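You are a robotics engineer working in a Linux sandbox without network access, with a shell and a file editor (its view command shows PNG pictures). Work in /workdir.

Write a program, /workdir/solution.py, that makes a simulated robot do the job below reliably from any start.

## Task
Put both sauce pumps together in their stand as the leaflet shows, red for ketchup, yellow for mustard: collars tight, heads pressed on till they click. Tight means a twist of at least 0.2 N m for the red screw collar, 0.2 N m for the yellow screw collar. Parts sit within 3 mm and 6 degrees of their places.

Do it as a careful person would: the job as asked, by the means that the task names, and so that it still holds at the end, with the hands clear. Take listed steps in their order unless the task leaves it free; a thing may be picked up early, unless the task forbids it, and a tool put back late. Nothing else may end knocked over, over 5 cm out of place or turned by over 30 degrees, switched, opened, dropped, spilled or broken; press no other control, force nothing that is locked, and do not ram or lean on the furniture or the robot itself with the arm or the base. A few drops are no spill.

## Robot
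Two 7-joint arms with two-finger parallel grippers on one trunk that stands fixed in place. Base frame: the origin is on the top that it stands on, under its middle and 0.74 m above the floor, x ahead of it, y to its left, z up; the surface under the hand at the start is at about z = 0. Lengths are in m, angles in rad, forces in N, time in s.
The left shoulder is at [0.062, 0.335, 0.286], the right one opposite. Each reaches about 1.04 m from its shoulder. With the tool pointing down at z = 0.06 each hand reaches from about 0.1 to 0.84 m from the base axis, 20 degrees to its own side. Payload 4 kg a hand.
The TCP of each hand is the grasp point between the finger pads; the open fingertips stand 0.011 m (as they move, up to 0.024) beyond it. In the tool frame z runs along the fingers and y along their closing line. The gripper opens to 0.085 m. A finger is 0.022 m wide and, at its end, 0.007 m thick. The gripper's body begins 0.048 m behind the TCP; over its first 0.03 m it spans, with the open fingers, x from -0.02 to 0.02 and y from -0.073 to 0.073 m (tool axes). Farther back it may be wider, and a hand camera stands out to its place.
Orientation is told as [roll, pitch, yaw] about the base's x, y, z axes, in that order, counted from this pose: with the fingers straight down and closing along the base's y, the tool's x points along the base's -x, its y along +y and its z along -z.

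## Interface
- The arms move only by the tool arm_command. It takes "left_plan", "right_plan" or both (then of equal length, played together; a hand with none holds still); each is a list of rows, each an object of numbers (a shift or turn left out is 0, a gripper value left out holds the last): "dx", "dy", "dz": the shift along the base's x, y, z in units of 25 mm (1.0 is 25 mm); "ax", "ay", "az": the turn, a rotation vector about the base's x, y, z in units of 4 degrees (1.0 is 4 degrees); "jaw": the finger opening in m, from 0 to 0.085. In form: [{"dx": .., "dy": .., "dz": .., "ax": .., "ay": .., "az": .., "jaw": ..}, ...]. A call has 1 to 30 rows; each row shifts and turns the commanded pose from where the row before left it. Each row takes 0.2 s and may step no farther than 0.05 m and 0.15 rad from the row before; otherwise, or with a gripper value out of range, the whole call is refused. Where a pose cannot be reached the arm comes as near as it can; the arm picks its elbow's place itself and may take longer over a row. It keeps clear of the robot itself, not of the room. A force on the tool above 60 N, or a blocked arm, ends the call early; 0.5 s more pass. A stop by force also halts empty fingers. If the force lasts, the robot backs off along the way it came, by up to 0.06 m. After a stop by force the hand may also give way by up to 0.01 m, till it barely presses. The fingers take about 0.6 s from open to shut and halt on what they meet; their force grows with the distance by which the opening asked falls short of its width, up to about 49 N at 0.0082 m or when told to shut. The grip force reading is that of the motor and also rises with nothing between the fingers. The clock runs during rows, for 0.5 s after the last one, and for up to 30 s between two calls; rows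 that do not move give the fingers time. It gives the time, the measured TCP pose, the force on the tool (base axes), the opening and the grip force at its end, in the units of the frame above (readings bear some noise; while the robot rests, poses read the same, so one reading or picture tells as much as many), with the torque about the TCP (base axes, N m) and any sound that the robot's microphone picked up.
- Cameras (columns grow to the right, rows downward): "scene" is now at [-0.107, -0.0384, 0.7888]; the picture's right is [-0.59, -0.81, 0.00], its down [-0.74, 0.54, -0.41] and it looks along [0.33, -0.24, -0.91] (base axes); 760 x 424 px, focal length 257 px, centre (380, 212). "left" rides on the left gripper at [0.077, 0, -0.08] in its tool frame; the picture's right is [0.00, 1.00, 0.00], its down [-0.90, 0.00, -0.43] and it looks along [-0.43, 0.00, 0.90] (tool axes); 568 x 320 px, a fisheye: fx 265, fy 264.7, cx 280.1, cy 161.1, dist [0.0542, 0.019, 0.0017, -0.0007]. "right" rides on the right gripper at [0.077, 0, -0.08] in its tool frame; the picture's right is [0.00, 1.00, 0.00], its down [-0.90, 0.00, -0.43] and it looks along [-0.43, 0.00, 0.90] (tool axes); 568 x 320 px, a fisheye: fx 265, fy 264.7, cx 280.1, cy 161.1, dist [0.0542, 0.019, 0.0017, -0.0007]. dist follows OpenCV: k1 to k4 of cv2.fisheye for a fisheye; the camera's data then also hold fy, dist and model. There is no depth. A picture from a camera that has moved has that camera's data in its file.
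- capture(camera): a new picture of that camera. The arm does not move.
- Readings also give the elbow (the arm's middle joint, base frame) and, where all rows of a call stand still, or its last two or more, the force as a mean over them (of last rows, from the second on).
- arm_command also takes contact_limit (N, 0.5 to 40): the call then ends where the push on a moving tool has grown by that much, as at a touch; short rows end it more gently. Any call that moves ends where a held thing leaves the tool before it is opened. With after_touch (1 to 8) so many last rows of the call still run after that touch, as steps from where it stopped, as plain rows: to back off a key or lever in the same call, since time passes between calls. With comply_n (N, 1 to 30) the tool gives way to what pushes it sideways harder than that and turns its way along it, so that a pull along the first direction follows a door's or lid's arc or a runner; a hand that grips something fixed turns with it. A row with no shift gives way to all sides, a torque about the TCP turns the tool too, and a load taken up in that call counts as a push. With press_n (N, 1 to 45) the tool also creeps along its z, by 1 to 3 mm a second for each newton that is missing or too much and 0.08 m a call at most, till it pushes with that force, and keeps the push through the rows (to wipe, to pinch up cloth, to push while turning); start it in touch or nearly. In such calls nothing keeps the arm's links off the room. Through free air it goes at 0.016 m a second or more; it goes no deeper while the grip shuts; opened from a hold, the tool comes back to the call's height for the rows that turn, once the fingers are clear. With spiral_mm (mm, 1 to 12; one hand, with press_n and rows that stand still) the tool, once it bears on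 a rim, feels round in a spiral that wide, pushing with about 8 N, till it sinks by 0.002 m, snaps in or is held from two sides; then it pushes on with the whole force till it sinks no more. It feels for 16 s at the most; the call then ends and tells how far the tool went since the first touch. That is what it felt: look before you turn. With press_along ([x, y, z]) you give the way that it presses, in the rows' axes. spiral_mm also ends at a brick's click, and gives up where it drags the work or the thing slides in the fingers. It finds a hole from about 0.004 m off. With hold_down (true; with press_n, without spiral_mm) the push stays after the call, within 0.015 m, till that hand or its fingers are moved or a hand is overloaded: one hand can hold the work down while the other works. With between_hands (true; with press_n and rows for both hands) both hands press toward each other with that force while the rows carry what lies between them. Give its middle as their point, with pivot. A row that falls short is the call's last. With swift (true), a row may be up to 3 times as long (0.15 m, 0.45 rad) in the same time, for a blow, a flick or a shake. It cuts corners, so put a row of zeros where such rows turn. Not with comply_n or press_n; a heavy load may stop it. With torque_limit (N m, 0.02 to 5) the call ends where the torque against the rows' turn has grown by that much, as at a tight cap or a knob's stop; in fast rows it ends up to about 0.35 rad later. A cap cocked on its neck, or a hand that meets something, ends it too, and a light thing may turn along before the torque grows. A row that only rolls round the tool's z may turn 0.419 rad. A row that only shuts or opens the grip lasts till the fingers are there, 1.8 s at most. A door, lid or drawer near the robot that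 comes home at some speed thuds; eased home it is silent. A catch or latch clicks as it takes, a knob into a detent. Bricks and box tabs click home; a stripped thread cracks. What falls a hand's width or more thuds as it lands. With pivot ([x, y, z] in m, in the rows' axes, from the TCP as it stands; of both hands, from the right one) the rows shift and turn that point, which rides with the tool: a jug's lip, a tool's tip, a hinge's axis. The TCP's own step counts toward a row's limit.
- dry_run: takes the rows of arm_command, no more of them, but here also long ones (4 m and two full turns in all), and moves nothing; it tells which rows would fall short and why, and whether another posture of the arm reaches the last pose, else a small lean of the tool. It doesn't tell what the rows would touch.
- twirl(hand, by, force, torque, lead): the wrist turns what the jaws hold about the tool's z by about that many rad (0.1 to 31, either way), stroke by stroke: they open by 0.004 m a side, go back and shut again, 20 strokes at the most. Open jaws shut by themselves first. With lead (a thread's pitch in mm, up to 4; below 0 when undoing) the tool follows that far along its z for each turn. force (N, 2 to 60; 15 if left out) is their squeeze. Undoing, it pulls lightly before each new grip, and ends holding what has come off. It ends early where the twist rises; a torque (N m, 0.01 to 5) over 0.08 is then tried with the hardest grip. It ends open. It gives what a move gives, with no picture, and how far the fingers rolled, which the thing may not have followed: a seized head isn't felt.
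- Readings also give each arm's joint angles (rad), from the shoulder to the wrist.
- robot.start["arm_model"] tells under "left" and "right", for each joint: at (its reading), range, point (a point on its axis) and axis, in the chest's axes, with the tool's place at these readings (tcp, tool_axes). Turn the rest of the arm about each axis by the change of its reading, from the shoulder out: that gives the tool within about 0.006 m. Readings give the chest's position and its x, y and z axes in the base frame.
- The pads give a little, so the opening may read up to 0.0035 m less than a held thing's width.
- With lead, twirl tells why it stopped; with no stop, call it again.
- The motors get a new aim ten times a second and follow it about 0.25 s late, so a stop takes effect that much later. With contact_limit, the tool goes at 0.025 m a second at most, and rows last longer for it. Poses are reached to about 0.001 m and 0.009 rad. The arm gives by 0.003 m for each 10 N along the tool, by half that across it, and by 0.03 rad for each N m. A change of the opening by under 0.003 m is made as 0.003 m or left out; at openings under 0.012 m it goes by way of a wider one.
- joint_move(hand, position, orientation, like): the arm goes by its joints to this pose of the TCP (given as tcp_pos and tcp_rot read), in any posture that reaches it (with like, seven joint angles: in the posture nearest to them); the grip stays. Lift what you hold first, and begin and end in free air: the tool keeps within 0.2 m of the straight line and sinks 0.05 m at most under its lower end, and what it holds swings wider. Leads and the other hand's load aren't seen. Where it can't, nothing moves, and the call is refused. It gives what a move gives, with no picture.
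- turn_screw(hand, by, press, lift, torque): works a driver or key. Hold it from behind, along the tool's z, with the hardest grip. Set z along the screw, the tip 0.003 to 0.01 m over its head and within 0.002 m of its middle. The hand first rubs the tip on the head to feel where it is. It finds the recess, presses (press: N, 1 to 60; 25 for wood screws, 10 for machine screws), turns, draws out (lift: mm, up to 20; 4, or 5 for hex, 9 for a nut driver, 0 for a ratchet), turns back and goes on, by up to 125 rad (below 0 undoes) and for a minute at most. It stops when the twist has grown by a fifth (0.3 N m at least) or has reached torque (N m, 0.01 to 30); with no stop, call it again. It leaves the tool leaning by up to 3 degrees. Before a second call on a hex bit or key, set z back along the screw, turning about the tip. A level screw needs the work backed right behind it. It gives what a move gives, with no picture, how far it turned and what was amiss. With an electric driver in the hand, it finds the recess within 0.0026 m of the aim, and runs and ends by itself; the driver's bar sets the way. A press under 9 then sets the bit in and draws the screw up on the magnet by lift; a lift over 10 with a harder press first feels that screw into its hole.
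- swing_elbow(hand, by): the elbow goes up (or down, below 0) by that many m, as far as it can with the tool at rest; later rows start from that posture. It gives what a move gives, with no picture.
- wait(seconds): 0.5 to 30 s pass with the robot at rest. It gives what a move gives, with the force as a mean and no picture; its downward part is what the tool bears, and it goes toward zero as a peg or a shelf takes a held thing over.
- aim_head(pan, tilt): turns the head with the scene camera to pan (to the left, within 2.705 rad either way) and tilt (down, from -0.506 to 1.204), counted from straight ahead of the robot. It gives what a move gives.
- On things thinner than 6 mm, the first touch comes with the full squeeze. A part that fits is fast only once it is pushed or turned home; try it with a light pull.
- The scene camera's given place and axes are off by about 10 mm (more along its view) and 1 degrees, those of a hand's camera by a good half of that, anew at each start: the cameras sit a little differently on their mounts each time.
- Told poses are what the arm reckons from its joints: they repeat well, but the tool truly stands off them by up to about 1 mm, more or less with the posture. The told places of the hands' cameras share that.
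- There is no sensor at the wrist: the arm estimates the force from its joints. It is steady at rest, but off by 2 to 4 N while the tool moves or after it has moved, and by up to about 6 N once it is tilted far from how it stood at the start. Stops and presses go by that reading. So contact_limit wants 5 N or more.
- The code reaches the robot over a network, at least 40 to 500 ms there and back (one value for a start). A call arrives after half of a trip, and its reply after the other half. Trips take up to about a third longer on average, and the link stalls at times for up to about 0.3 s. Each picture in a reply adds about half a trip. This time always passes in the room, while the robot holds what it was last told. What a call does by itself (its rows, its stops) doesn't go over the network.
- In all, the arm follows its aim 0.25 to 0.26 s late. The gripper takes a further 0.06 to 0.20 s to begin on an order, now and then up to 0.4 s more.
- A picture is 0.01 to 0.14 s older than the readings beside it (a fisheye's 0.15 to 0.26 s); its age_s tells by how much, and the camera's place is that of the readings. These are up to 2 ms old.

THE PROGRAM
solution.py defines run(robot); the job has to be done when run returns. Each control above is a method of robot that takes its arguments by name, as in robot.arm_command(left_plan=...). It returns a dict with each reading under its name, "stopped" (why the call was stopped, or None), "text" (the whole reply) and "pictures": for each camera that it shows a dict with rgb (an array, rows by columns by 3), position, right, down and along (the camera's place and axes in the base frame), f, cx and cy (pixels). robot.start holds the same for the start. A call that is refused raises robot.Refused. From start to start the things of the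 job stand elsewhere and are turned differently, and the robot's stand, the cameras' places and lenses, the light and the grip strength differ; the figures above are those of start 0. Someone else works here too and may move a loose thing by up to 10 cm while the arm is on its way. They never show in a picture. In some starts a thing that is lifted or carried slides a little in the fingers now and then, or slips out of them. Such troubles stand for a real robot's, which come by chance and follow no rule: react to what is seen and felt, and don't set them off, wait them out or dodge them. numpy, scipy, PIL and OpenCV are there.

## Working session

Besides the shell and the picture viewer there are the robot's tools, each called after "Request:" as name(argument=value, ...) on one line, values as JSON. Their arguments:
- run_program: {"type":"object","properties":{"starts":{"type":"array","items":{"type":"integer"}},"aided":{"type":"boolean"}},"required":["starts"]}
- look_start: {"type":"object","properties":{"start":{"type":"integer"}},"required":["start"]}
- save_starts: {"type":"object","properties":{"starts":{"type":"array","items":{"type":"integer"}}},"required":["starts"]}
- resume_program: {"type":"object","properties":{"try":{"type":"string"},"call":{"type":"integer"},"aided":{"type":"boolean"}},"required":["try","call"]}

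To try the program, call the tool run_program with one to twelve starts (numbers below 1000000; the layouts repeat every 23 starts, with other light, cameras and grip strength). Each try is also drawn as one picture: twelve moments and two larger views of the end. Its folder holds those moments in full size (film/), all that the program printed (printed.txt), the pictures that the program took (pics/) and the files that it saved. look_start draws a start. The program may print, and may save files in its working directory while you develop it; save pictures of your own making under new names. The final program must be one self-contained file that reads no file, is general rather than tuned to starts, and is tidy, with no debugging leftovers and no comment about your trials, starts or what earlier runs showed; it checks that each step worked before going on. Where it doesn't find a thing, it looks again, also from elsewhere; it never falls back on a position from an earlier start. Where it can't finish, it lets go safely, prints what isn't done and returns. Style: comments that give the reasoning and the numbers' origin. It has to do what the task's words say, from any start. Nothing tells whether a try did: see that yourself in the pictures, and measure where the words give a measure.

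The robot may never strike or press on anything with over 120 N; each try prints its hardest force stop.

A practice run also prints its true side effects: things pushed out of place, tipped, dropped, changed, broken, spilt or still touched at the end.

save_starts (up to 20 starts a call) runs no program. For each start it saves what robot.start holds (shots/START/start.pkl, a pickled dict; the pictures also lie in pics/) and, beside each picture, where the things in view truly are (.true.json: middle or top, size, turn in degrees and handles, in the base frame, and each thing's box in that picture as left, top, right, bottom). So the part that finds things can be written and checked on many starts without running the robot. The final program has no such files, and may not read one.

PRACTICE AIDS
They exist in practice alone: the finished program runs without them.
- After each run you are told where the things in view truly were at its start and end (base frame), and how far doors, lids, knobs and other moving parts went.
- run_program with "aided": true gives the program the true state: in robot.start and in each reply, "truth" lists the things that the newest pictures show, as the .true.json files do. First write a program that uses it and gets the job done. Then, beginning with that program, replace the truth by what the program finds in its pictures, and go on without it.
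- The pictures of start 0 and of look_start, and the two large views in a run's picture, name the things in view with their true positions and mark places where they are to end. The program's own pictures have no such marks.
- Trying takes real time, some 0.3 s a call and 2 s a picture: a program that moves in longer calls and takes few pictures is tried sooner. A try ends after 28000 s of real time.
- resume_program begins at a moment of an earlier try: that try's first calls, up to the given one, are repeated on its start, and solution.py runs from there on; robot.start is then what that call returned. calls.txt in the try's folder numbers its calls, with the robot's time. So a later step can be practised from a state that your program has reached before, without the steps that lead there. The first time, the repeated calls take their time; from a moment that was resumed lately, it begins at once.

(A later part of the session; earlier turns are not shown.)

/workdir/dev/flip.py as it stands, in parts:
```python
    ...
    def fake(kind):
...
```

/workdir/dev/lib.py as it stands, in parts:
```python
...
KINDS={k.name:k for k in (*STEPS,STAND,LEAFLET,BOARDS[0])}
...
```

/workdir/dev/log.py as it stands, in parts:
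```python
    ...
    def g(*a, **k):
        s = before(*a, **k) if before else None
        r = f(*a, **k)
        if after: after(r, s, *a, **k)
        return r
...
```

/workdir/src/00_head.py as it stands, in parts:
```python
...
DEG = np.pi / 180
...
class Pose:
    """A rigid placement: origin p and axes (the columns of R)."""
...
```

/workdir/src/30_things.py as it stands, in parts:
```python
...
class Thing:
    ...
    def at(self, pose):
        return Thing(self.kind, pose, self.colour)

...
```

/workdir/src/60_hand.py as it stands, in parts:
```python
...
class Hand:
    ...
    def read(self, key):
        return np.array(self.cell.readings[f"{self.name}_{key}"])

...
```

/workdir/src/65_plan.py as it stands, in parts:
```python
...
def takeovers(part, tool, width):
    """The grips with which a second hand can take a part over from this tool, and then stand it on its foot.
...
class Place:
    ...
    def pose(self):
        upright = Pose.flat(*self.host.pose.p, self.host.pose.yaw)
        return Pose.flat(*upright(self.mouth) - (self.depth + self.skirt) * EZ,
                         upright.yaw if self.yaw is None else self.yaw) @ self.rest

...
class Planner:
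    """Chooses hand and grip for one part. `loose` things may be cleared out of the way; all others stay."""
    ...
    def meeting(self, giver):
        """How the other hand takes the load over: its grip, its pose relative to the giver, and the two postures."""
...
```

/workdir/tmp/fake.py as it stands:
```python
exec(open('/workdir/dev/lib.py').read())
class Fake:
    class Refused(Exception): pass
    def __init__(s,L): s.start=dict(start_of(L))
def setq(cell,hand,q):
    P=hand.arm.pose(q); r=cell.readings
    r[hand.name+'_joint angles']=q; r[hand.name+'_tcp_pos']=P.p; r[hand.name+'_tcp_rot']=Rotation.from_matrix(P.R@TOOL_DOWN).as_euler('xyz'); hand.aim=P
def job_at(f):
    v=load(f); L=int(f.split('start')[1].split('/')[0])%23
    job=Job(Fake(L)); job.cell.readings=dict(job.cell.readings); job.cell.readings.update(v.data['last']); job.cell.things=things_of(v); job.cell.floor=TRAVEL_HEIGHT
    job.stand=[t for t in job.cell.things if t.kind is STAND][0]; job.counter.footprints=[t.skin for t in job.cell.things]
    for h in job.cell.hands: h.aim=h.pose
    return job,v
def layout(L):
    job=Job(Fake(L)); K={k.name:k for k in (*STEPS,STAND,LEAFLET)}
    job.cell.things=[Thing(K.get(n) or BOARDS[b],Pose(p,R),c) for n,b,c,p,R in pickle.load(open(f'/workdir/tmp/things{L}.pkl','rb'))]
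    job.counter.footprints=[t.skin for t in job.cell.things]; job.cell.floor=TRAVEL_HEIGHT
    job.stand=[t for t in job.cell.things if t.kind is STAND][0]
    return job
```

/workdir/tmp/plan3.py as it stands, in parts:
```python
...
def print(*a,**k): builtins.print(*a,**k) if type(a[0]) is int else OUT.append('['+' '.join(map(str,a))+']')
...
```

```bash
cd /workdir; for s in 2 4; do echo "#### $s"; grep -v "review\|  host\|  lower" runs/022_start$s/log.txt | cut -c1-190 | head -75; done
```

```text
#### 2
84s #53 v15 gather 20 wanted; lost spring spring
204s #96 v27 gather 2 wanted; lost spring | spring [163 40 20] 0
226s #109 v31 gather 1 wanted; lost | spring [790 -69 20] 0
226s #109 v31 survey stand [495.1 -70.5 -0.1][-0.1 0.0 135.0] mounts [0.1 3.3 -11.7][0.1 0.7 -0.6] [-2.1 -4.9 0.2][-0.3 0.4 0.1] lost
226s #109 v31 ===== head red
228s #110 v31  take red head right [382 -183 15] lean 0 cost 0 grip 0 open 56
263s #130 v35   load 0.79/69 moved [0.1 -0.2 -0.1] [0.1 -0.1 0.5] err[-0.9 0.4 0.5] tilt 0.2/0 yaw 52.7/52.0
263s #130 v35  taken, gap [35.2]
263s #130 v35  hand_over red head from right
276s #134 v36   load 0.59/72 moved [-0.1 -0.1 0.5] [-0.1 0.7 0.3] err[-0.6 0.7 -0.9] tilt 79.4/80 yaw 143.8/172.0
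313s #146 v37   load 0.57/103 moved [-0.3 0.1 0.1] [-0.2 -0.1 -0.4] err[0.1 0.3 -0.9] tilt 79.5/80 yaw 143.5/172.0
313s #146 v37   handed over [28.0]
313s #146 v37 TROUBLE the red head can't be put there as it is held
313s #146 v37 TROUBLE the red head can't be put there as it is held
313s #146 v37  set_down red head
325s #148 v37     arm_command {'contact_limit': 7} STOP stopped in row 25 (left hand): the arm was blocked HEARD None [0.1 -1.8 0.0]
360s #165 v41 gather 1 wanted; lost | red head [482 -484 15] 180
360s #165 v41 STATE red head [481.9 -483.9 15.0] err[0.2 -0.1 0.0] tilt 180.0/180 yaw 120.0/65.0
360s #165 v41  take red head right [482 -484 15] lean 0 cost 0 grip 1 open 46
385s #183 v45   load 0.65/81 moved [-0.5 0.3 -0.3] [-0.3 -0.6 0.0] err[-0.7 0.6 0.4] tilt 179.3/180 yaw -6.7/65.0
385s #183 v45  taken, gap [28.0]
385s #183 v45  hand_over red head from right
400s #187 v46   load 0.72/81 moved [0.4 0.4 -0.2] [-0.1 -0.3 -0.1] err[-0.1 -0.8 0.6] tilt 88.5/88 yaw 119.9/-176.0
426s #199 v47   load 0.75/79 moved [0.2 0.7 -0.0] [0.0 0.0 0.2] err[0.3 -0.5 0.6] tilt 88.4/88 yaw 119.8/-175.0
426s #199 v47   handed over [35.2]
426s #199 v47 TROUBLE the red head can't be put there as it is held
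426s #199 v47 TROUBLE the red head can't be put there as it is held
426s #199 v47  set_down red head
439s #201 v47     arm_command {'contact_limit': 7} STOP stopped in row 30 (left hand): the arm was blocked (forearm on something outside) HEARD None [0.0 -2.6 -1.5]
470s #217 v51 gather 1 wanted; lost | red head [719 -547 15] 180
470s #217 v51 STATE red head [718.9 -547.3 15.0] err[0.7 -0.0 0.0] tilt 180.0/180 yaw 179.9/-139.0
470s #217 v51  take red head right [719 -547 15] lean 0 cost 0 grip 1 open 46
510s #241 v55   load 0.63/63 moved [-0.8 0.2 -0.5] [-0.1 -1.2 0.4] err[1.0 1.0 1.1] tilt 178.8/180 yaw -78.3/-140.0
510s #241 v55  taken, gap [28.0]
510s #241 v55  hand_over red head from right
517s #244 v56   load 0.56/63 moved [-0.1 -0.1 -0.1] [-0.1 -0.4 1.0] err[-0.1 -0.5 1.2] tilt 95.4/96 yaw 86.7/-118.0
553s #256 v57   load 0.74/56 moved [1.2 -0.2 0.1] [-0.0 0.1 -0.5] err[-1.1 -0.5 0.4] tilt 95.3/96 yaw 87.0/-118.0
553s #256 v57   handed over [35.2]
553s #256 v57 TROUBLE the red head can't be put there as it is held
553s #256 v57 TROUBLE the red head can't be put there as it is held
553s #256 v57  set_down red head
579s #262 v57     arm_command {} STOP None HEARD thud, thud, thud [-1.2 -3.3 -0.6]
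614s #278 v61 gather 1 wanted; lost red head
639s #292 v64 TROUBLE the left arm reaches none of the poses
639s #292 v64 TROUBLE the left arm reaches none of the poses
639s #292 v64 TROUBLE the left arm reaches none of the poses
639s #292 v64 TROUBLE the left arm reaches none of the poses
639s #292 v64 gather 1 wanted; lost red head
658s #305 v68 TROUBLE the left arm reaches none of the poses
691s #327 v75 TROUBLE the right arm reaches none of the poses
704s #336 v78 gather 1 wanted; lost red head
704s #336 v78 TROUBLE no head was found for the red pump
788s #386 v94 gather 1 wanted; lost red head
788s #386 v94 TROUBLE no head was found for the red pump
788s #386 v94 ===== collar red
788s #386 v94  take red collar right [751 -143 12] lean 15 cost 1 grip 4 open 64
830s #404 v98   load 0.76/124 moved [-0.0 0.4 0.1] [0.0 -0.0 0.1] err[0.2 0.1 -0.3] tilt 0.1/0
830s #404 v98  taken, gap [44.8]
830s #404 v98  hand_over red collar from right
838s #407 v99   load 0.60/122 moved [-0.0 -0.1 0.2] [-0.2 0.0 -0.5] err[-0.2 0.8 -0.0] tilt 84.3/84
843s #410 v99 TROUBLE joint_move was refused: it found no way there; nothing moved
843s #410 v99     refused left from [-0.431 0.220 0.274 1.833 -0.628 1.480 -0.471] to [-0.420 0.586 0.108 1.995 -1.362 1.875 -0.858] other [-0.035 0.445 -0.126 1.854 -1.545 1.330 0.621]
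845s #412 v99 TROUBLE joint_move was refused: it found no way there; nothing moved
845s #412 v99     refused left from [-0.421 0.405 0.199 1.911 -0.995 1.684 -0.660] to [-0.420 0.586 0.108 1.995 -1.362 1.875 -0.858] other [-0.035 0.445 -0.126 1.854 -1.545 1.330 0.621]
868s #423 v100   load 0.72/140 moved [0.4 0.1 0.1] [0.0 -0.2 0.0] err[-0.2 1.2 -0.4] tilt 84.0/84
868s #423 v100   handed over [44.0]
868s #423 v100  leave red collar at collar [460 -240 24] lean 0 drop 0
871s #425 v100 TROUBLE joint_move was refused: it found no way there; nothing moved
871s #425 v100     refused left from [-0.157 0.436 -0.159 1.984 -1.716 1.489 -1.016] to [0.986 1.138 0.179 0.330 -0.160 1.676 -0.982] other [-0.909 -0.117 0.051 1.656 0.003 1.080 0.787]
881s #430 v101   load 0.86/141 moved [0.2 0.0 0.2] [0.0 0.3 0.0] err[1.0 -0.0 0.4] tilt 179.8/179
884s #433 v102   load 0.90/141 moved [-0.1 0.0 0.2] [0.0 0.1 0.0] err[0.6 -0.6 0.6] tilt 179.7/179
918s #453 v106 gather 2 wanted; lost red head | red collar [460 -239 12] 180
918s #453 v106 STATE red collar [459.8 -239.2 12.0] err[-0.2 0.8 -0.0] tilt 180.0/180
918s #453 v106  take red collar right [460 -239 12] lean 0 cost 0 grip 1 open 64
946s #470 v110   load 0.73/147 moved [-0.4 0.4 0.1] [-0.0 -0.3 -0.0] err[1.0 0.3 -0.1] tilt 179.7/180
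#### 4
83s #53 v15 gather 20 wanted; lost spring
194s #94 v27 gather 1 wanted; lost | spring [662 -250 29] 5
194s #94 v27 survey stand [494.9 -70.3 -0.1][-0.1 0.0 135.0] mounts [-0.8 1.2 -19.0][0.1 0.2 0.3] [-0.1 2.8 8.9][-0.3 0.0 0.2] lost
194s #94 v27 ===== head red
194s #94 v27  take red head right [704 -106 15] lean 0 cost 0 grip 0 open 56
223s #111 v31   load 0.89/84 moved [0.3 0.1 -0.5] [-0.1 0.9 0.3] err[-0.5 -0.3 0.3] tilt 0.9/0 yaw 15.9/17.0
223s #111 v31  taken, gap [34.4]
223s #111 v31  hand_over red head from right
225s #112 v31     joint_move {'hand': 'right'} STOP stopped (right hand): the held thing left the tool HEARD None [0.0 -2.0 -0.4]
225s #112 v31 TROUBLE the red head slipped out of the fingers
244s #126 v35 gather 1 wanted; lost | red head [664 -138 15] 0
244s #126 v35 STATE red head [664.4 -138.4 15.0] err[0.3 0.3 -0.0] tilt 0.0/0 yaw 168.0/168.0
244s #126 v35 ===== collar red
244s #126 v35  take red collar right [719 -410 12] lean 0 cost 0 grip 1 open 64
254s #133 v37 TROUBLE the red collar is not where it was
279s #147 v41 gather 1 wanted; lost | red collar [800 -456 12] 0
279s #147 v41 STATE red collar [799.7 -455.8 12.0] err[0.7 0.2 -0.0] tilt 0.0/0
279s #147 v41 ===== head yellow
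281s #148 v41  take yellow head right [473 152 15] lean 0 cost 0 grip 0 open 56
311s #164 v45   load 0.79/58 moved [-0.3 0.9 -0.2] [0.1 -0.4 -0.9] err[1.1 0.1 -0.2] tilt 0.4/0 yaw -74.9/-76.0
311s #164 v45  taken, gap [34.7]
346s #183 v49 gather 1 wanted; lost | yellow head [504 134 11] 80
346s #183 v49 STATE yellow head [503.9 134.4 11.4] err[-1.2 0.0 -0.6] tilt 80.5/81 yaw 167.2/133.0
346s #183 v49  take yellow head left [504 134 11] lean 21 cost 1 grip 15 open 56
371s #199 v53   load 0.69/69 moved [0.9 -0.0 -0.0] [-0.0 -0.5 1.4] err[-1.7 -0.1 -0.8] tilt 81.2/81 yaw 166.1/132.0
371s #199 v53  taken, gap [35.7]
371s #199 v53  leave yellow head at head [620 -480 0] lean 60 drop 0
378s #203 v53 TROUBLE joint_move was refused: it found no way there; nothing moved
378s #203 v53     refused left from [0.543 1.105 -0.173 0.590 -1.897 -0.572 1.677] to [0.876 1.298 0.348 0.314 -1.079 0.715 0.897] other [-0.112 -0.185 0.682 1.672 0.211 1.096 0.599]
378s #204 v53 TROUBLE joint_move was refused: it found no way there; nothing moved
378s #204 v53     refused left from [0.543 1.105 -0.173 0.590 -1.897 -0.572 1.677] to [0.710 1.201 0.087 0.452 -1.488 0.072 1.287] other [-0.112 -0.185 0.682 1.672 0.211 1.096 0.599]
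382s #207 v53 TROUBLE joint_move was refused: it found no way there; nothing moved
382s #207 v53     refused left from [0.705 1.203 0.061 0.452 -1.517 0.066 1.344] to [0.876 1.298 0.348 0.314 -1.079 0.715 0.897] other [-0.112 -0.185 0.682 1.672 0.211 1.096 0.599]
391s #213 v54   load 0.71/69 moved [-0.2 -0.2 -0.2] [0.4 -0.2 -0.1] err[0.7 -0.3 -2.3] tilt 0.4/3 yaw 90.4/92.0
394s #216 v55   load 0.71/68 moved [-0.1 0.1 -0.2] [0.2 -0.2 0.0] err[0.1 0.1 -1.7] tilt 0.2/3 yaw 90.0/92.0
432s #236 v59 gather 1 wanted; lost | yellow head [650 -479 15] 0
432s #236 v59 STATE yellow head [650.2 -479.1 15.0] err[-0.2 0.9 -0.0] tilt 0.0/0 yaw 92.9/93.0
432s #236 v59 ===== plunger red
432s #236 v59  take red plunger right [599 64 33] lean 0 cost 0 grip 0 open 30
454s #251 v62     arm_command {} STOP stopped in row 4 (right hand): the held thing left the tool HEARD None [2.2 -1.6 0.0]
454s #251 v62 TROUBLE the red plunger slipped out of the fingers
475s #265 v66 gather 1 wanted; lost | red plunger [594 113 8] 94
475s #265 v66 STATE red plunger [593.9 113.0 7.6] err[-0.1 0.0 -0.4] tilt 94.0/94
475s #265 v66  take red plunger left [594 113 8] lean 34 cost 3 grip 17 open 30
507s #284 v70   load 0.83/30 moved [0.3 0.3 -0.1] [-0.0 -0.4 0.2] err[1.6 -1.7 -0.2] tilt 94.5/94
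507s #284 v70  taken, gap [10.9]
507s #284 v70  leave red plunger at plunger [520 100 0] lean 60 drop 0
519s #291 v71   load 0.83/27 moved [0.2 -0.1 -0.1] [0.0 -0.4 -0.0] err[1.1 1.2 -2.9] tilt 0.4/0
522s #294 v72   load 0.80/31 moved [-0.0 0.1 -0.0] [-0.0 -0.2 0.0] err[1.2 0.9 -1.7] tilt 0.2/1
550s #312 v76 gather 1 wanted; lost | red plunger [519 99 33] 0
550s #312 v76 STATE red plunger [519.5 99.1 33.0] err[0.5 0.1 -0.0] tilt 0.0/0
550s #312 v76 ===== lid yellow
550s #312 v76  take yellow lid right [300 328 13] lean 0 cost 1 grip 1 open 56
583s #331 v80   load 0.84/142 moved [0.1 -0.0 -0.2] [-0.0 -0.4 -0.2] err[-0.2 -0.7 0.2] tilt 0.4/0 yaw -27.8/152.0
583s #331 v80  taken, gap [34.4]
583s #331 v80  hand_over yellow lid from right
583s #332 v80 TROUBLE joint_move was refused: it found no way there; nothing moved
583s #332 v80     refused right from [1.220 1.175 0.026 0.246 -0.024 1.719 1.700] to [0.691 0.754 0.076 1.074 0.714 0.168 1.644] other [-0.387 -0.147 0.480 1.665 0.120 1.089 -0.108]
591s #335 v80 TROUBLE joint_move was refused: it found no way there; nothing moved
591s #335 v80     refused right from [0.679 0.756 0.051 1.065 0.730 0.185 1.642] to [0.163 0.333 0.127 1.903 1.452 -1.382 1.587] other [-0.387 -0.147 0.480 1.665 0.120 1.089 -0.108]
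600s #340 v81   load 0.83/145 moved [0.3 -0.1 -0.1] [-0.2 -0.2 -0.1] err[-0.1 -0.3 0.5] tilt 87.1/86 yaw 27.8/172.0
634s #351 v82   load 0.72/157 moved [0.5 0.3 0.2] [0.0 0.3 -0.1] err[-0.1 -0.3 -0.6] tilt 86.9/86 yaw -152.5/172.0
634s #351 v82   handed over [58.0]
634s #351 v82  leave yellow lid at lid [600 140 25] lean 0 drop 0
646s #356 v83   load 0.81/157 moved [-0.3 0.1 0.1] [0.1 0.1 0.1] err[-0.1 1.1 -0.5] tilt 179.8/179 yaw -111.0/-164.0
648s #359 v84   load 0.86/156 moved [-0.2 -0.2 0.1] [0.1 0.4 0.0] err[0.4 1.0 -0.9] tilt 179.4/179 yaw -122.3/-164.0
672s #377 v88 gather 1 wanted; lost | yellow lid [601 140 12] 180
672s #377 v88 STATE yellow lid [600.5 139.6 12.5] err[0.5 0.6 -0.5] tilt 180.0/180 yaw 127.7/-164.0
672s #377 v88  take yellow lid left [601 140 12] lean 0 cost 0 grip 0 open 78
697s #394 v92   load 0.77/156 moved [-0.2 0.3 0.1] [-0.0 0.0 0.2] err[1.0 0.8 -0.6] tilt 179.9/179 yaw -44.7/-164.0
697s #394 v92  taken, gap [58.0]
697s #394 v92  hand_over yellow lid from left
706s #396 v92 TROUBLE joint_move was refused: it found no way there; nothing moved
706s #396 v92     refused left from [1.484 -0.017 1.241 1.422 -0.696 1.299 0.412] to [2.731 -0.791 2.441 1.636 -1.203 1.352 2.881] other [-0.244 -0.162 0.586 1.669 0.164 1.093 2.213]
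716s #400 v93   load 0.72/160 moved [0.4 0.1 0.2] [-0.0 -0.1 -0.2] err[0.3 0.2 0.0] tilt 87.0/87 yaw -154.1/-10.0
```

```bash
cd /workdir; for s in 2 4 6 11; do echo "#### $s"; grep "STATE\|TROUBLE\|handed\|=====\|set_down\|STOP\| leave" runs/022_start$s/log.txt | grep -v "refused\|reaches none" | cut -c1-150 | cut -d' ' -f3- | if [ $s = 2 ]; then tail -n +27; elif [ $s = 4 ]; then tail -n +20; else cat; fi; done
```

```text
#### 2
v118 STATE red collar [399.7 -179.7 12.0] err[-0.3 0.3 -0.0] tilt 0.0/0
v118 ===== head yellow
v122     arm_command {} STOP None HEARD thud, thud [-2.0 0.4 -2.2]
v146 TROUBLE no head was found for the yellow pump
v162 TROUBLE no head was found for the yellow pump
v176 TROUBLE no head was found for the yellow pump
v192 TROUBLE no head was found for the yellow pump
v192 ===== plunger red
v200 STATE red plunger [840.4 -289.7 7.6] err[0.4 0.3 -0.4] tilt 94.0/94
v204  leave red plunger at plunger [460 -240 0] lean 75 drop 0
v210 STATE red plunger [460.4 -240.3 33.0] err[0.4 0.7 -0.0] tilt 0.0/0
v210 ===== lid yellow
v216   handed over [57.9]
v216  leave yellow lid at lid [460 240 25] lean 0 drop 0
v222 STATE yellow lid [460.6 238.6 12.5] err[0.6 -0.4 -0.5] tilt 180.0/180 yaw -9.5/16.0
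v228   handed over [35.5]
v228  leave yellow lid at lid [580 -420 0] lean 0 drop 0
v234 STATE yellow lid [579.8 -419.4 12.5] err[-0.2 0.6 -0.5] tilt 0.0/0 yaw 90.2/-90.0
v234 ===== collar yellow
v236 TROUBLE the yellow collar is not where it was
v260 TROUBLE no collar was found for the yellow pump
v276 TROUBLE no collar was found for the yellow pump
v290 TROUBLE no collar was found for the yellow pump
v306 TROUBLE no collar was found for the yellow pump
#### 4
v82  leave yellow lid at lid [600 140 25] lean 0 drop 0
v88 STATE yellow lid [600.5 139.6 12.5] err[0.5 0.6 -0.5] tilt 180.0/180 yaw 127.7/-164.0
v94   handed over [35.7]
v94  leave yellow lid at lid [600 20 0] lean 0 drop 0
v100 STATE yellow lid [600.1 21.5 12.5] err[0.1 0.5 -0.5] tilt 0.0/0 yaw 90.0/90.0
v100 ===== collar yellow
v108 STATE yellow collar [438.4 208.7 12.0] err[0.4 0.7 -5.0] tilt 180.0/178
v114   handed over [44.0]
v114  leave yellow collar at collar [400 -160 0] lean 1 drop 0
v120 STATE yellow collar [398.5 -160.3 12.0] err[-0.5 -0.3 -0.0] tilt 0.0/0
#### 6
v23 ===== head red
v29   handed over [28.0]
v29  leave red head at head [249 190 30] lean 14 drop 0
v31     arm_command {'contact_limit': 7} STOP  changed by as much as was asked HEARD None [1.0 -2.6 0.5]
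v35 STATE red head [240.4 220.0 15.0] err[0.5 -0.3 0.0] tilt 180.0/180 yaw 37.8/15.0
v41   handed over [34.5]
v41 TROUBLE the red head can't be put there as it is held
v41 TROUBLE the red head can't be put there as it is held
v41  set_down red head
v45 STATE red head [523.6 -590.7 11.4] err[1.6 -0.3 -0.6] tilt 80.5/81 yaw -8.0/-42.0
v49  leave red head at head [440 -480 0] lean 45 drop 0
v55 STATE red head [419.9 -458.3 15.0] err[1.1 -0.6 -0.0] tilt 0.0/0 yaw -135.9/-136.0
v55 ===== collar red
v61   handed over [44.7]
v61  leave red collar at collar [620 20 24] lean 0 drop 0
v67 STATE red collar [619.3 20.8 12.0] err[0.3 -1.2 -0.0] tilt 180.0/179
v69 TROUBLE the red collar is not where it was
v73 STATE red collar [691.4 -27.9 12.0] err[0.4 -0.9 -0.0] tilt 180.0/180
v79   handed over [44.7]
v79  leave red collar at collar [620 20 0] lean 2 drop 0
v85 STATE red collar [620.6 20.2 12.0] err[0.6 0.2 -0.0] tilt 0.0/0
v85 ===== head yellow
v89     arm_command {} STOP None HEARD thud [0.4 -0.5 0.0]
v89     arm_command {} STOP None HEARD thud [-0.4 -0.4 0.2]
v111 TROUBLE no head was found for the yellow pump
v127 TROUBLE no head was found for the yellow pump
v143 TROUBLE no head was found for the yellow pump
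v161 TROUBLE no head was found for the yellow pump
v161 ===== plunger red
v169 STATE red plunger [711.6 -218.9 7.6] err[1.6 0.1 -0.4] tilt 94.0/94
v173  leave red plunger at plunger [360 -120 0] lean 60 drop 0
v179 STATE red plunger [360.9 -120.0 33.0] err[0.9 0.0 -0.0] tilt 0.0/0
v179 ===== lid yellow
v185   handed over [58.0]
v185  leave yellow lid at lid [420 -200 25] lean 1 drop 0
v191 STATE yellow lid [420.5 -201.1 12.5] err[0.5 -0.1 -0.5] tilt 180.0/179 yaw 50.7/-74.0
v197   handed over [34.5]
v197  leave yellow lid at lid [420 140 0] lean 0 drop 0
v203 STATE yellow lid [420.2 139.2 12.5] err[0.2 -0.8 -0.5] tilt 0.0/0 yaw 90.0/-90.0
v203 ===== collar yellow
v211 STATE yellow collar [305.8 213.0 12.0] err[0.8 0.0 -0.0] tilt 180.0/180
v217   handed over [44.7]
v217  leave yellow collar at collar [420 -200 0] lean 1 drop 0
v223 STATE yellow collar [421.8 -199.9 12.0] err[0.8 1.1 -0.0] tilt 0.0/0
#### 11
v31 ===== head red
v37   handed over [27.9]
v37  leave red head at head [691 50 30] lean 15 drop 0
v43 STATE red head [699.3 19.1 15.0] err[0.3 1.5 0.0] tilt 180.0/180 yaw 107.6/-165.0
v49   handed over [33.9]
v49  leave red head at head [520 -440 0] lean 1 drop 0
v55 STATE red head [489.9 -441.5 14.9] err[1.3 -0.5 -0.1] tilt 0.0/0 yaw -89.5/-90.0
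v55 ===== collar red
v61   handed over [44.7]
v61  leave red collar at collar [380 60 24] lean 2 drop 0
v67 STATE red collar [381.2 58.6 12.0] err[0.2 -0.4 0.0] tilt 180.0/178
v73   handed over [44.4]
v73  leave red collar at collar [380 -140 0] lean 1 drop 0
v79 STATE red collar [380.0 -140.5 12.0] err[-0.0 0.5 -0.0] tilt 0.0/0
v79 ===== head yellow
v87 STATE yellow head [387.6 146.0 11.4] err[-1.2 -0.3 -0.6] tilt 80.5/81 yaw -161.4/164.0
v87 TROUBLE the spring and the yellow head are in each other's way
v87 STATE yellow head [387.6 146.0 11.4] err[-1.2 -0.3 -0.6] tilt 80.5/81 yaw -161.4/164.0
v87 TROUBLE the spring and the yellow head are in each other's way
v87 STATE yellow head [387.6 146.0 11.4] err[-1.2 -0.3 -0.6] tilt 80.5/81 yaw -161.4/164.0
v87 TROUBLE the spring and the yellow head are in each other's way
v87 STATE yellow head [387.6 146.0 11.4] err[-1.2 -0.3 -0.6] tilt 80.5/81 yaw -161.4/164.0
v87 TROUBLE the spring and the yellow head are in each other's way
v87 ===== plunger red
v95 STATE red plunger [732.8 -20.9 7.6] err[-1.2 -1.9 -0.4] tilt 94.0/94
v95 TROUBLE no hand can move the red plunger
v99 STATE red plunger [733.6 -20.9 7.6] err[-0.4 -1.9 -0.4] tilt 94.0/94
v99 TROUBLE no hand can move the red plunger
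v103 STATE red plunger [732.6 -21.2 7.6] err[-1.4 -2.2 -0.4] tilt 94.0/94
v103 TROUBLE no hand can move the red plunger
v107 STATE red plunger [733.2 -19.8 7.6] err[-0.8 -0.8 -0.4] tilt 94.0/94
v107 TROUBLE no hand can move the red plunger
v107 ===== lid yellow
v117   handed over [57.9]
v117  leave yellow lid at lid [480 240 25] lean 15 drop 0
v123 STATE yellow lid [480.0 240.4 12.5] err[0.0 0.4 -0.5] tilt 180.0/180 yaw 62.6/17.0
v129   handed over [35.7]
v129  leave yellow lid at lid [260 260 0] lean 0 drop 0
v135 STATE yellow lid [262.1 260.9 12.5] err[0.1 -0.1 -0.5] tilt 0.0/0 yaw 45.1/45.0
v135 ===== collar yellow
v143 STATE yellow collar [582.7 -20.4 12.0] err[-0.3 0.6 0.0] tilt 180.0/180
v147 TROUBLE the hands can't meet to pass the yellow collar
v147 TROUBLE the yellow collar can't be put there as it is held
v147  set_down yellow collar
v151 STATE yellow collar [560.2 199.4 12.0] err[0.2 0.4 0.0] tilt 180.0/180
v155 TROUBLE the hands can't meet to pass the yellow collar
v155 TROUBLE the yellow collar can't be put there as it is held
v155  set_down yellow collar
v159 STATE yellow collar [599.8 40.2 12.0] err[-0.2 1.2 0.0] tilt 180.0/180
v165   handed over [44.7]
v165  leave yellow collar at collar [640 100 0] lean 1 drop 0
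v171 STATE yellow collar [640.6 100.4 12.0] err[-0.4 0.4 0.0] tilt 0.0/0
```

```bash
cd /workdir; grep -A14 "===== collar yellow" runs/022_start2/log.txt | cut -c1-170; grep -B9 "can't meet" runs/022_start11/log.txt | cut -c1-170 | head -12; cat > tmp/ho2.py <<'E'
exec(open('/workdir/tmp/fake.py').read())
job,v=job_at('/workdir/runs/022_start11/v147.pkl')
(hn,(n,c,p,R)),=v.data['holds'].items(); h=[x for x in job.cell.hands if x.name==hn][0]
h.load,h.hold=Thing(KINDS[n],None,c),Pose(p,R); part=h.load
T=list(itertools.islice(takeovers(part.at(h.pose@h.hold),h.pose,h.gap),8)); print([(round(g.cost,1),o.p.round(3),round(o.yaw/DEG),o.R[:,1].round(2)) for g,o in T])
for k in range(4):
    try: print(Planner(job.cell,part,job.loose).meeting(h)[2])
    except Trouble as e: print(e)
E
python tmp/ho2.py
```

```text
1895s #983 v234 ===== collar yellow
1903s #984 v234  take yellow collar right [576 32 12] lean 0 cost 0 grip 1 open 64
1910s #988 v235   review yellow collar True 0.78/95 moved [0.0 0.2 0.0] err[0.5 0.2 -0.0] tilt 0.0/0
1914s #991 v236   review yellow collar False 0.00/148 moved [0.0 0.0 0.0] err[-24.5 49.2 -0.0] tilt 0.0/0
1914s #991 v236 TROUBLE the yellow collar is not where it was
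1939s #1004 v240 gather 3 wanted; lost red head yellow collar | yellow head [616 -42 14] 10
1972s #1018 v244 gather 2 wanted; lost red head yellow collar
2052s #1067 v260 gather 2 wanted; lost red head yellow collar
2052s #1067 v260 TROUBLE no collar was found for the yellow pump
2136s #1117 v276 gather 2 wanted; lost red head yellow collar
2136s #1117 v276 TROUBLE no collar was found for the yellow pump
2170s #1130 v280 TROUBLE the left arm reaches none of the poses
2200s #1152 v287 TROUBLE the right arm reaches none of the poses
2212s #1161 v290 gather 2 wanted; lost red head yellow collar
2212s #1161 v290 TROUBLE no collar was found for the yellow pump
1358s #637 v143  take yellow collar left [583 -20 12] lean 0 cost 0 grip 1 open 64
1366s #641 v144   review barrel True 0.91/92 moved [2.9 1.7 -0.0] err[0.2 1.2 -0.5] tilt 0.0/0
1366s #641 v144   review red plunger True 0.82/50 moved [-1.5 2.5 -0.0] err[0.9 0.1 -0.4] tilt 94.0/94
1366s #641 v144   review yellow collar True 0.79/98 moved [0.2 0.6 -0.0] err[-0.1 1.2 0.0] tilt 180.0/180
1370s #644 v145   review yellow collar True 0.58/117 moved [-0.3 -0.0 0.0] err[-0.4 1.2 0.0] tilt 180.0/180
1376s #648 v146   review yellow collar True 0.59/96 moved [0.6 0.4 -0.0] err[0.2 1.6 0.0] tilt 180.0/180
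1385s #654 v147   load 0.73/136 moved [0.2 0.5 -0.0] [-0.1 -0.7 -0.0] err[-0.0 1.3 0.2] tilt 179.3/180
1385s #654 v147  taken, gap [44.4]
1385s #654 v147  hand_over yellow collar from left
1385s #654 v147 TROUBLE the hands can't meet to pass the yellow collar
--
1428s #671 v151 STATE yellow collar [560.2 199.4 12.0] err[0.2 0.4 0.0] tilt 180.0/180
[(np.float64(0.5), array([-0.   ,  0.   ,  0.038]), 57, array([ 0.94, -0.34,  0.  ])), (np.float64(0.5), array([-0.   ,  0.   ,  0.038]), 37, array([1., 0., 0.])), (np.float64(0.5), array([-0.   ,  0.   ,  0.038]), 17, array([0.94, 0.34, 0.  ])), (np.float64(0.5), array([-0.   ,  0.   ,  0.038]), -123, array([-0.94,  0.34, -0.  ])), (np.float64(0.5), array([-0.   ,  0.   ,  0.038]), -143, array([-1., -0., -0.])), (np.float64(0.5), array([-0.   ,  0.   ,  0.038]), -163, array([-0.94, -0.34, -0.  ])), (np.float64(3.6), array([-0.   , -0.001,  0.04 ]), -88, array([1., 0., 0.])), (np.float64(3.6), array([-0.   , -0.001,  0.04 ]), -69, array([0.94, 0.34, 0.  ]))]
[ 0.038  0.547 -0.01   1.732 -1.51   1.53  -1.288]
[ 0.087  0.451  0.026  2.023 -1.794  1.422  1.954]
the hands can't meet to pass the yellow collar
[-0.709  1.358 -1.715  1.98  -0.391  0.11   2.186]
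```

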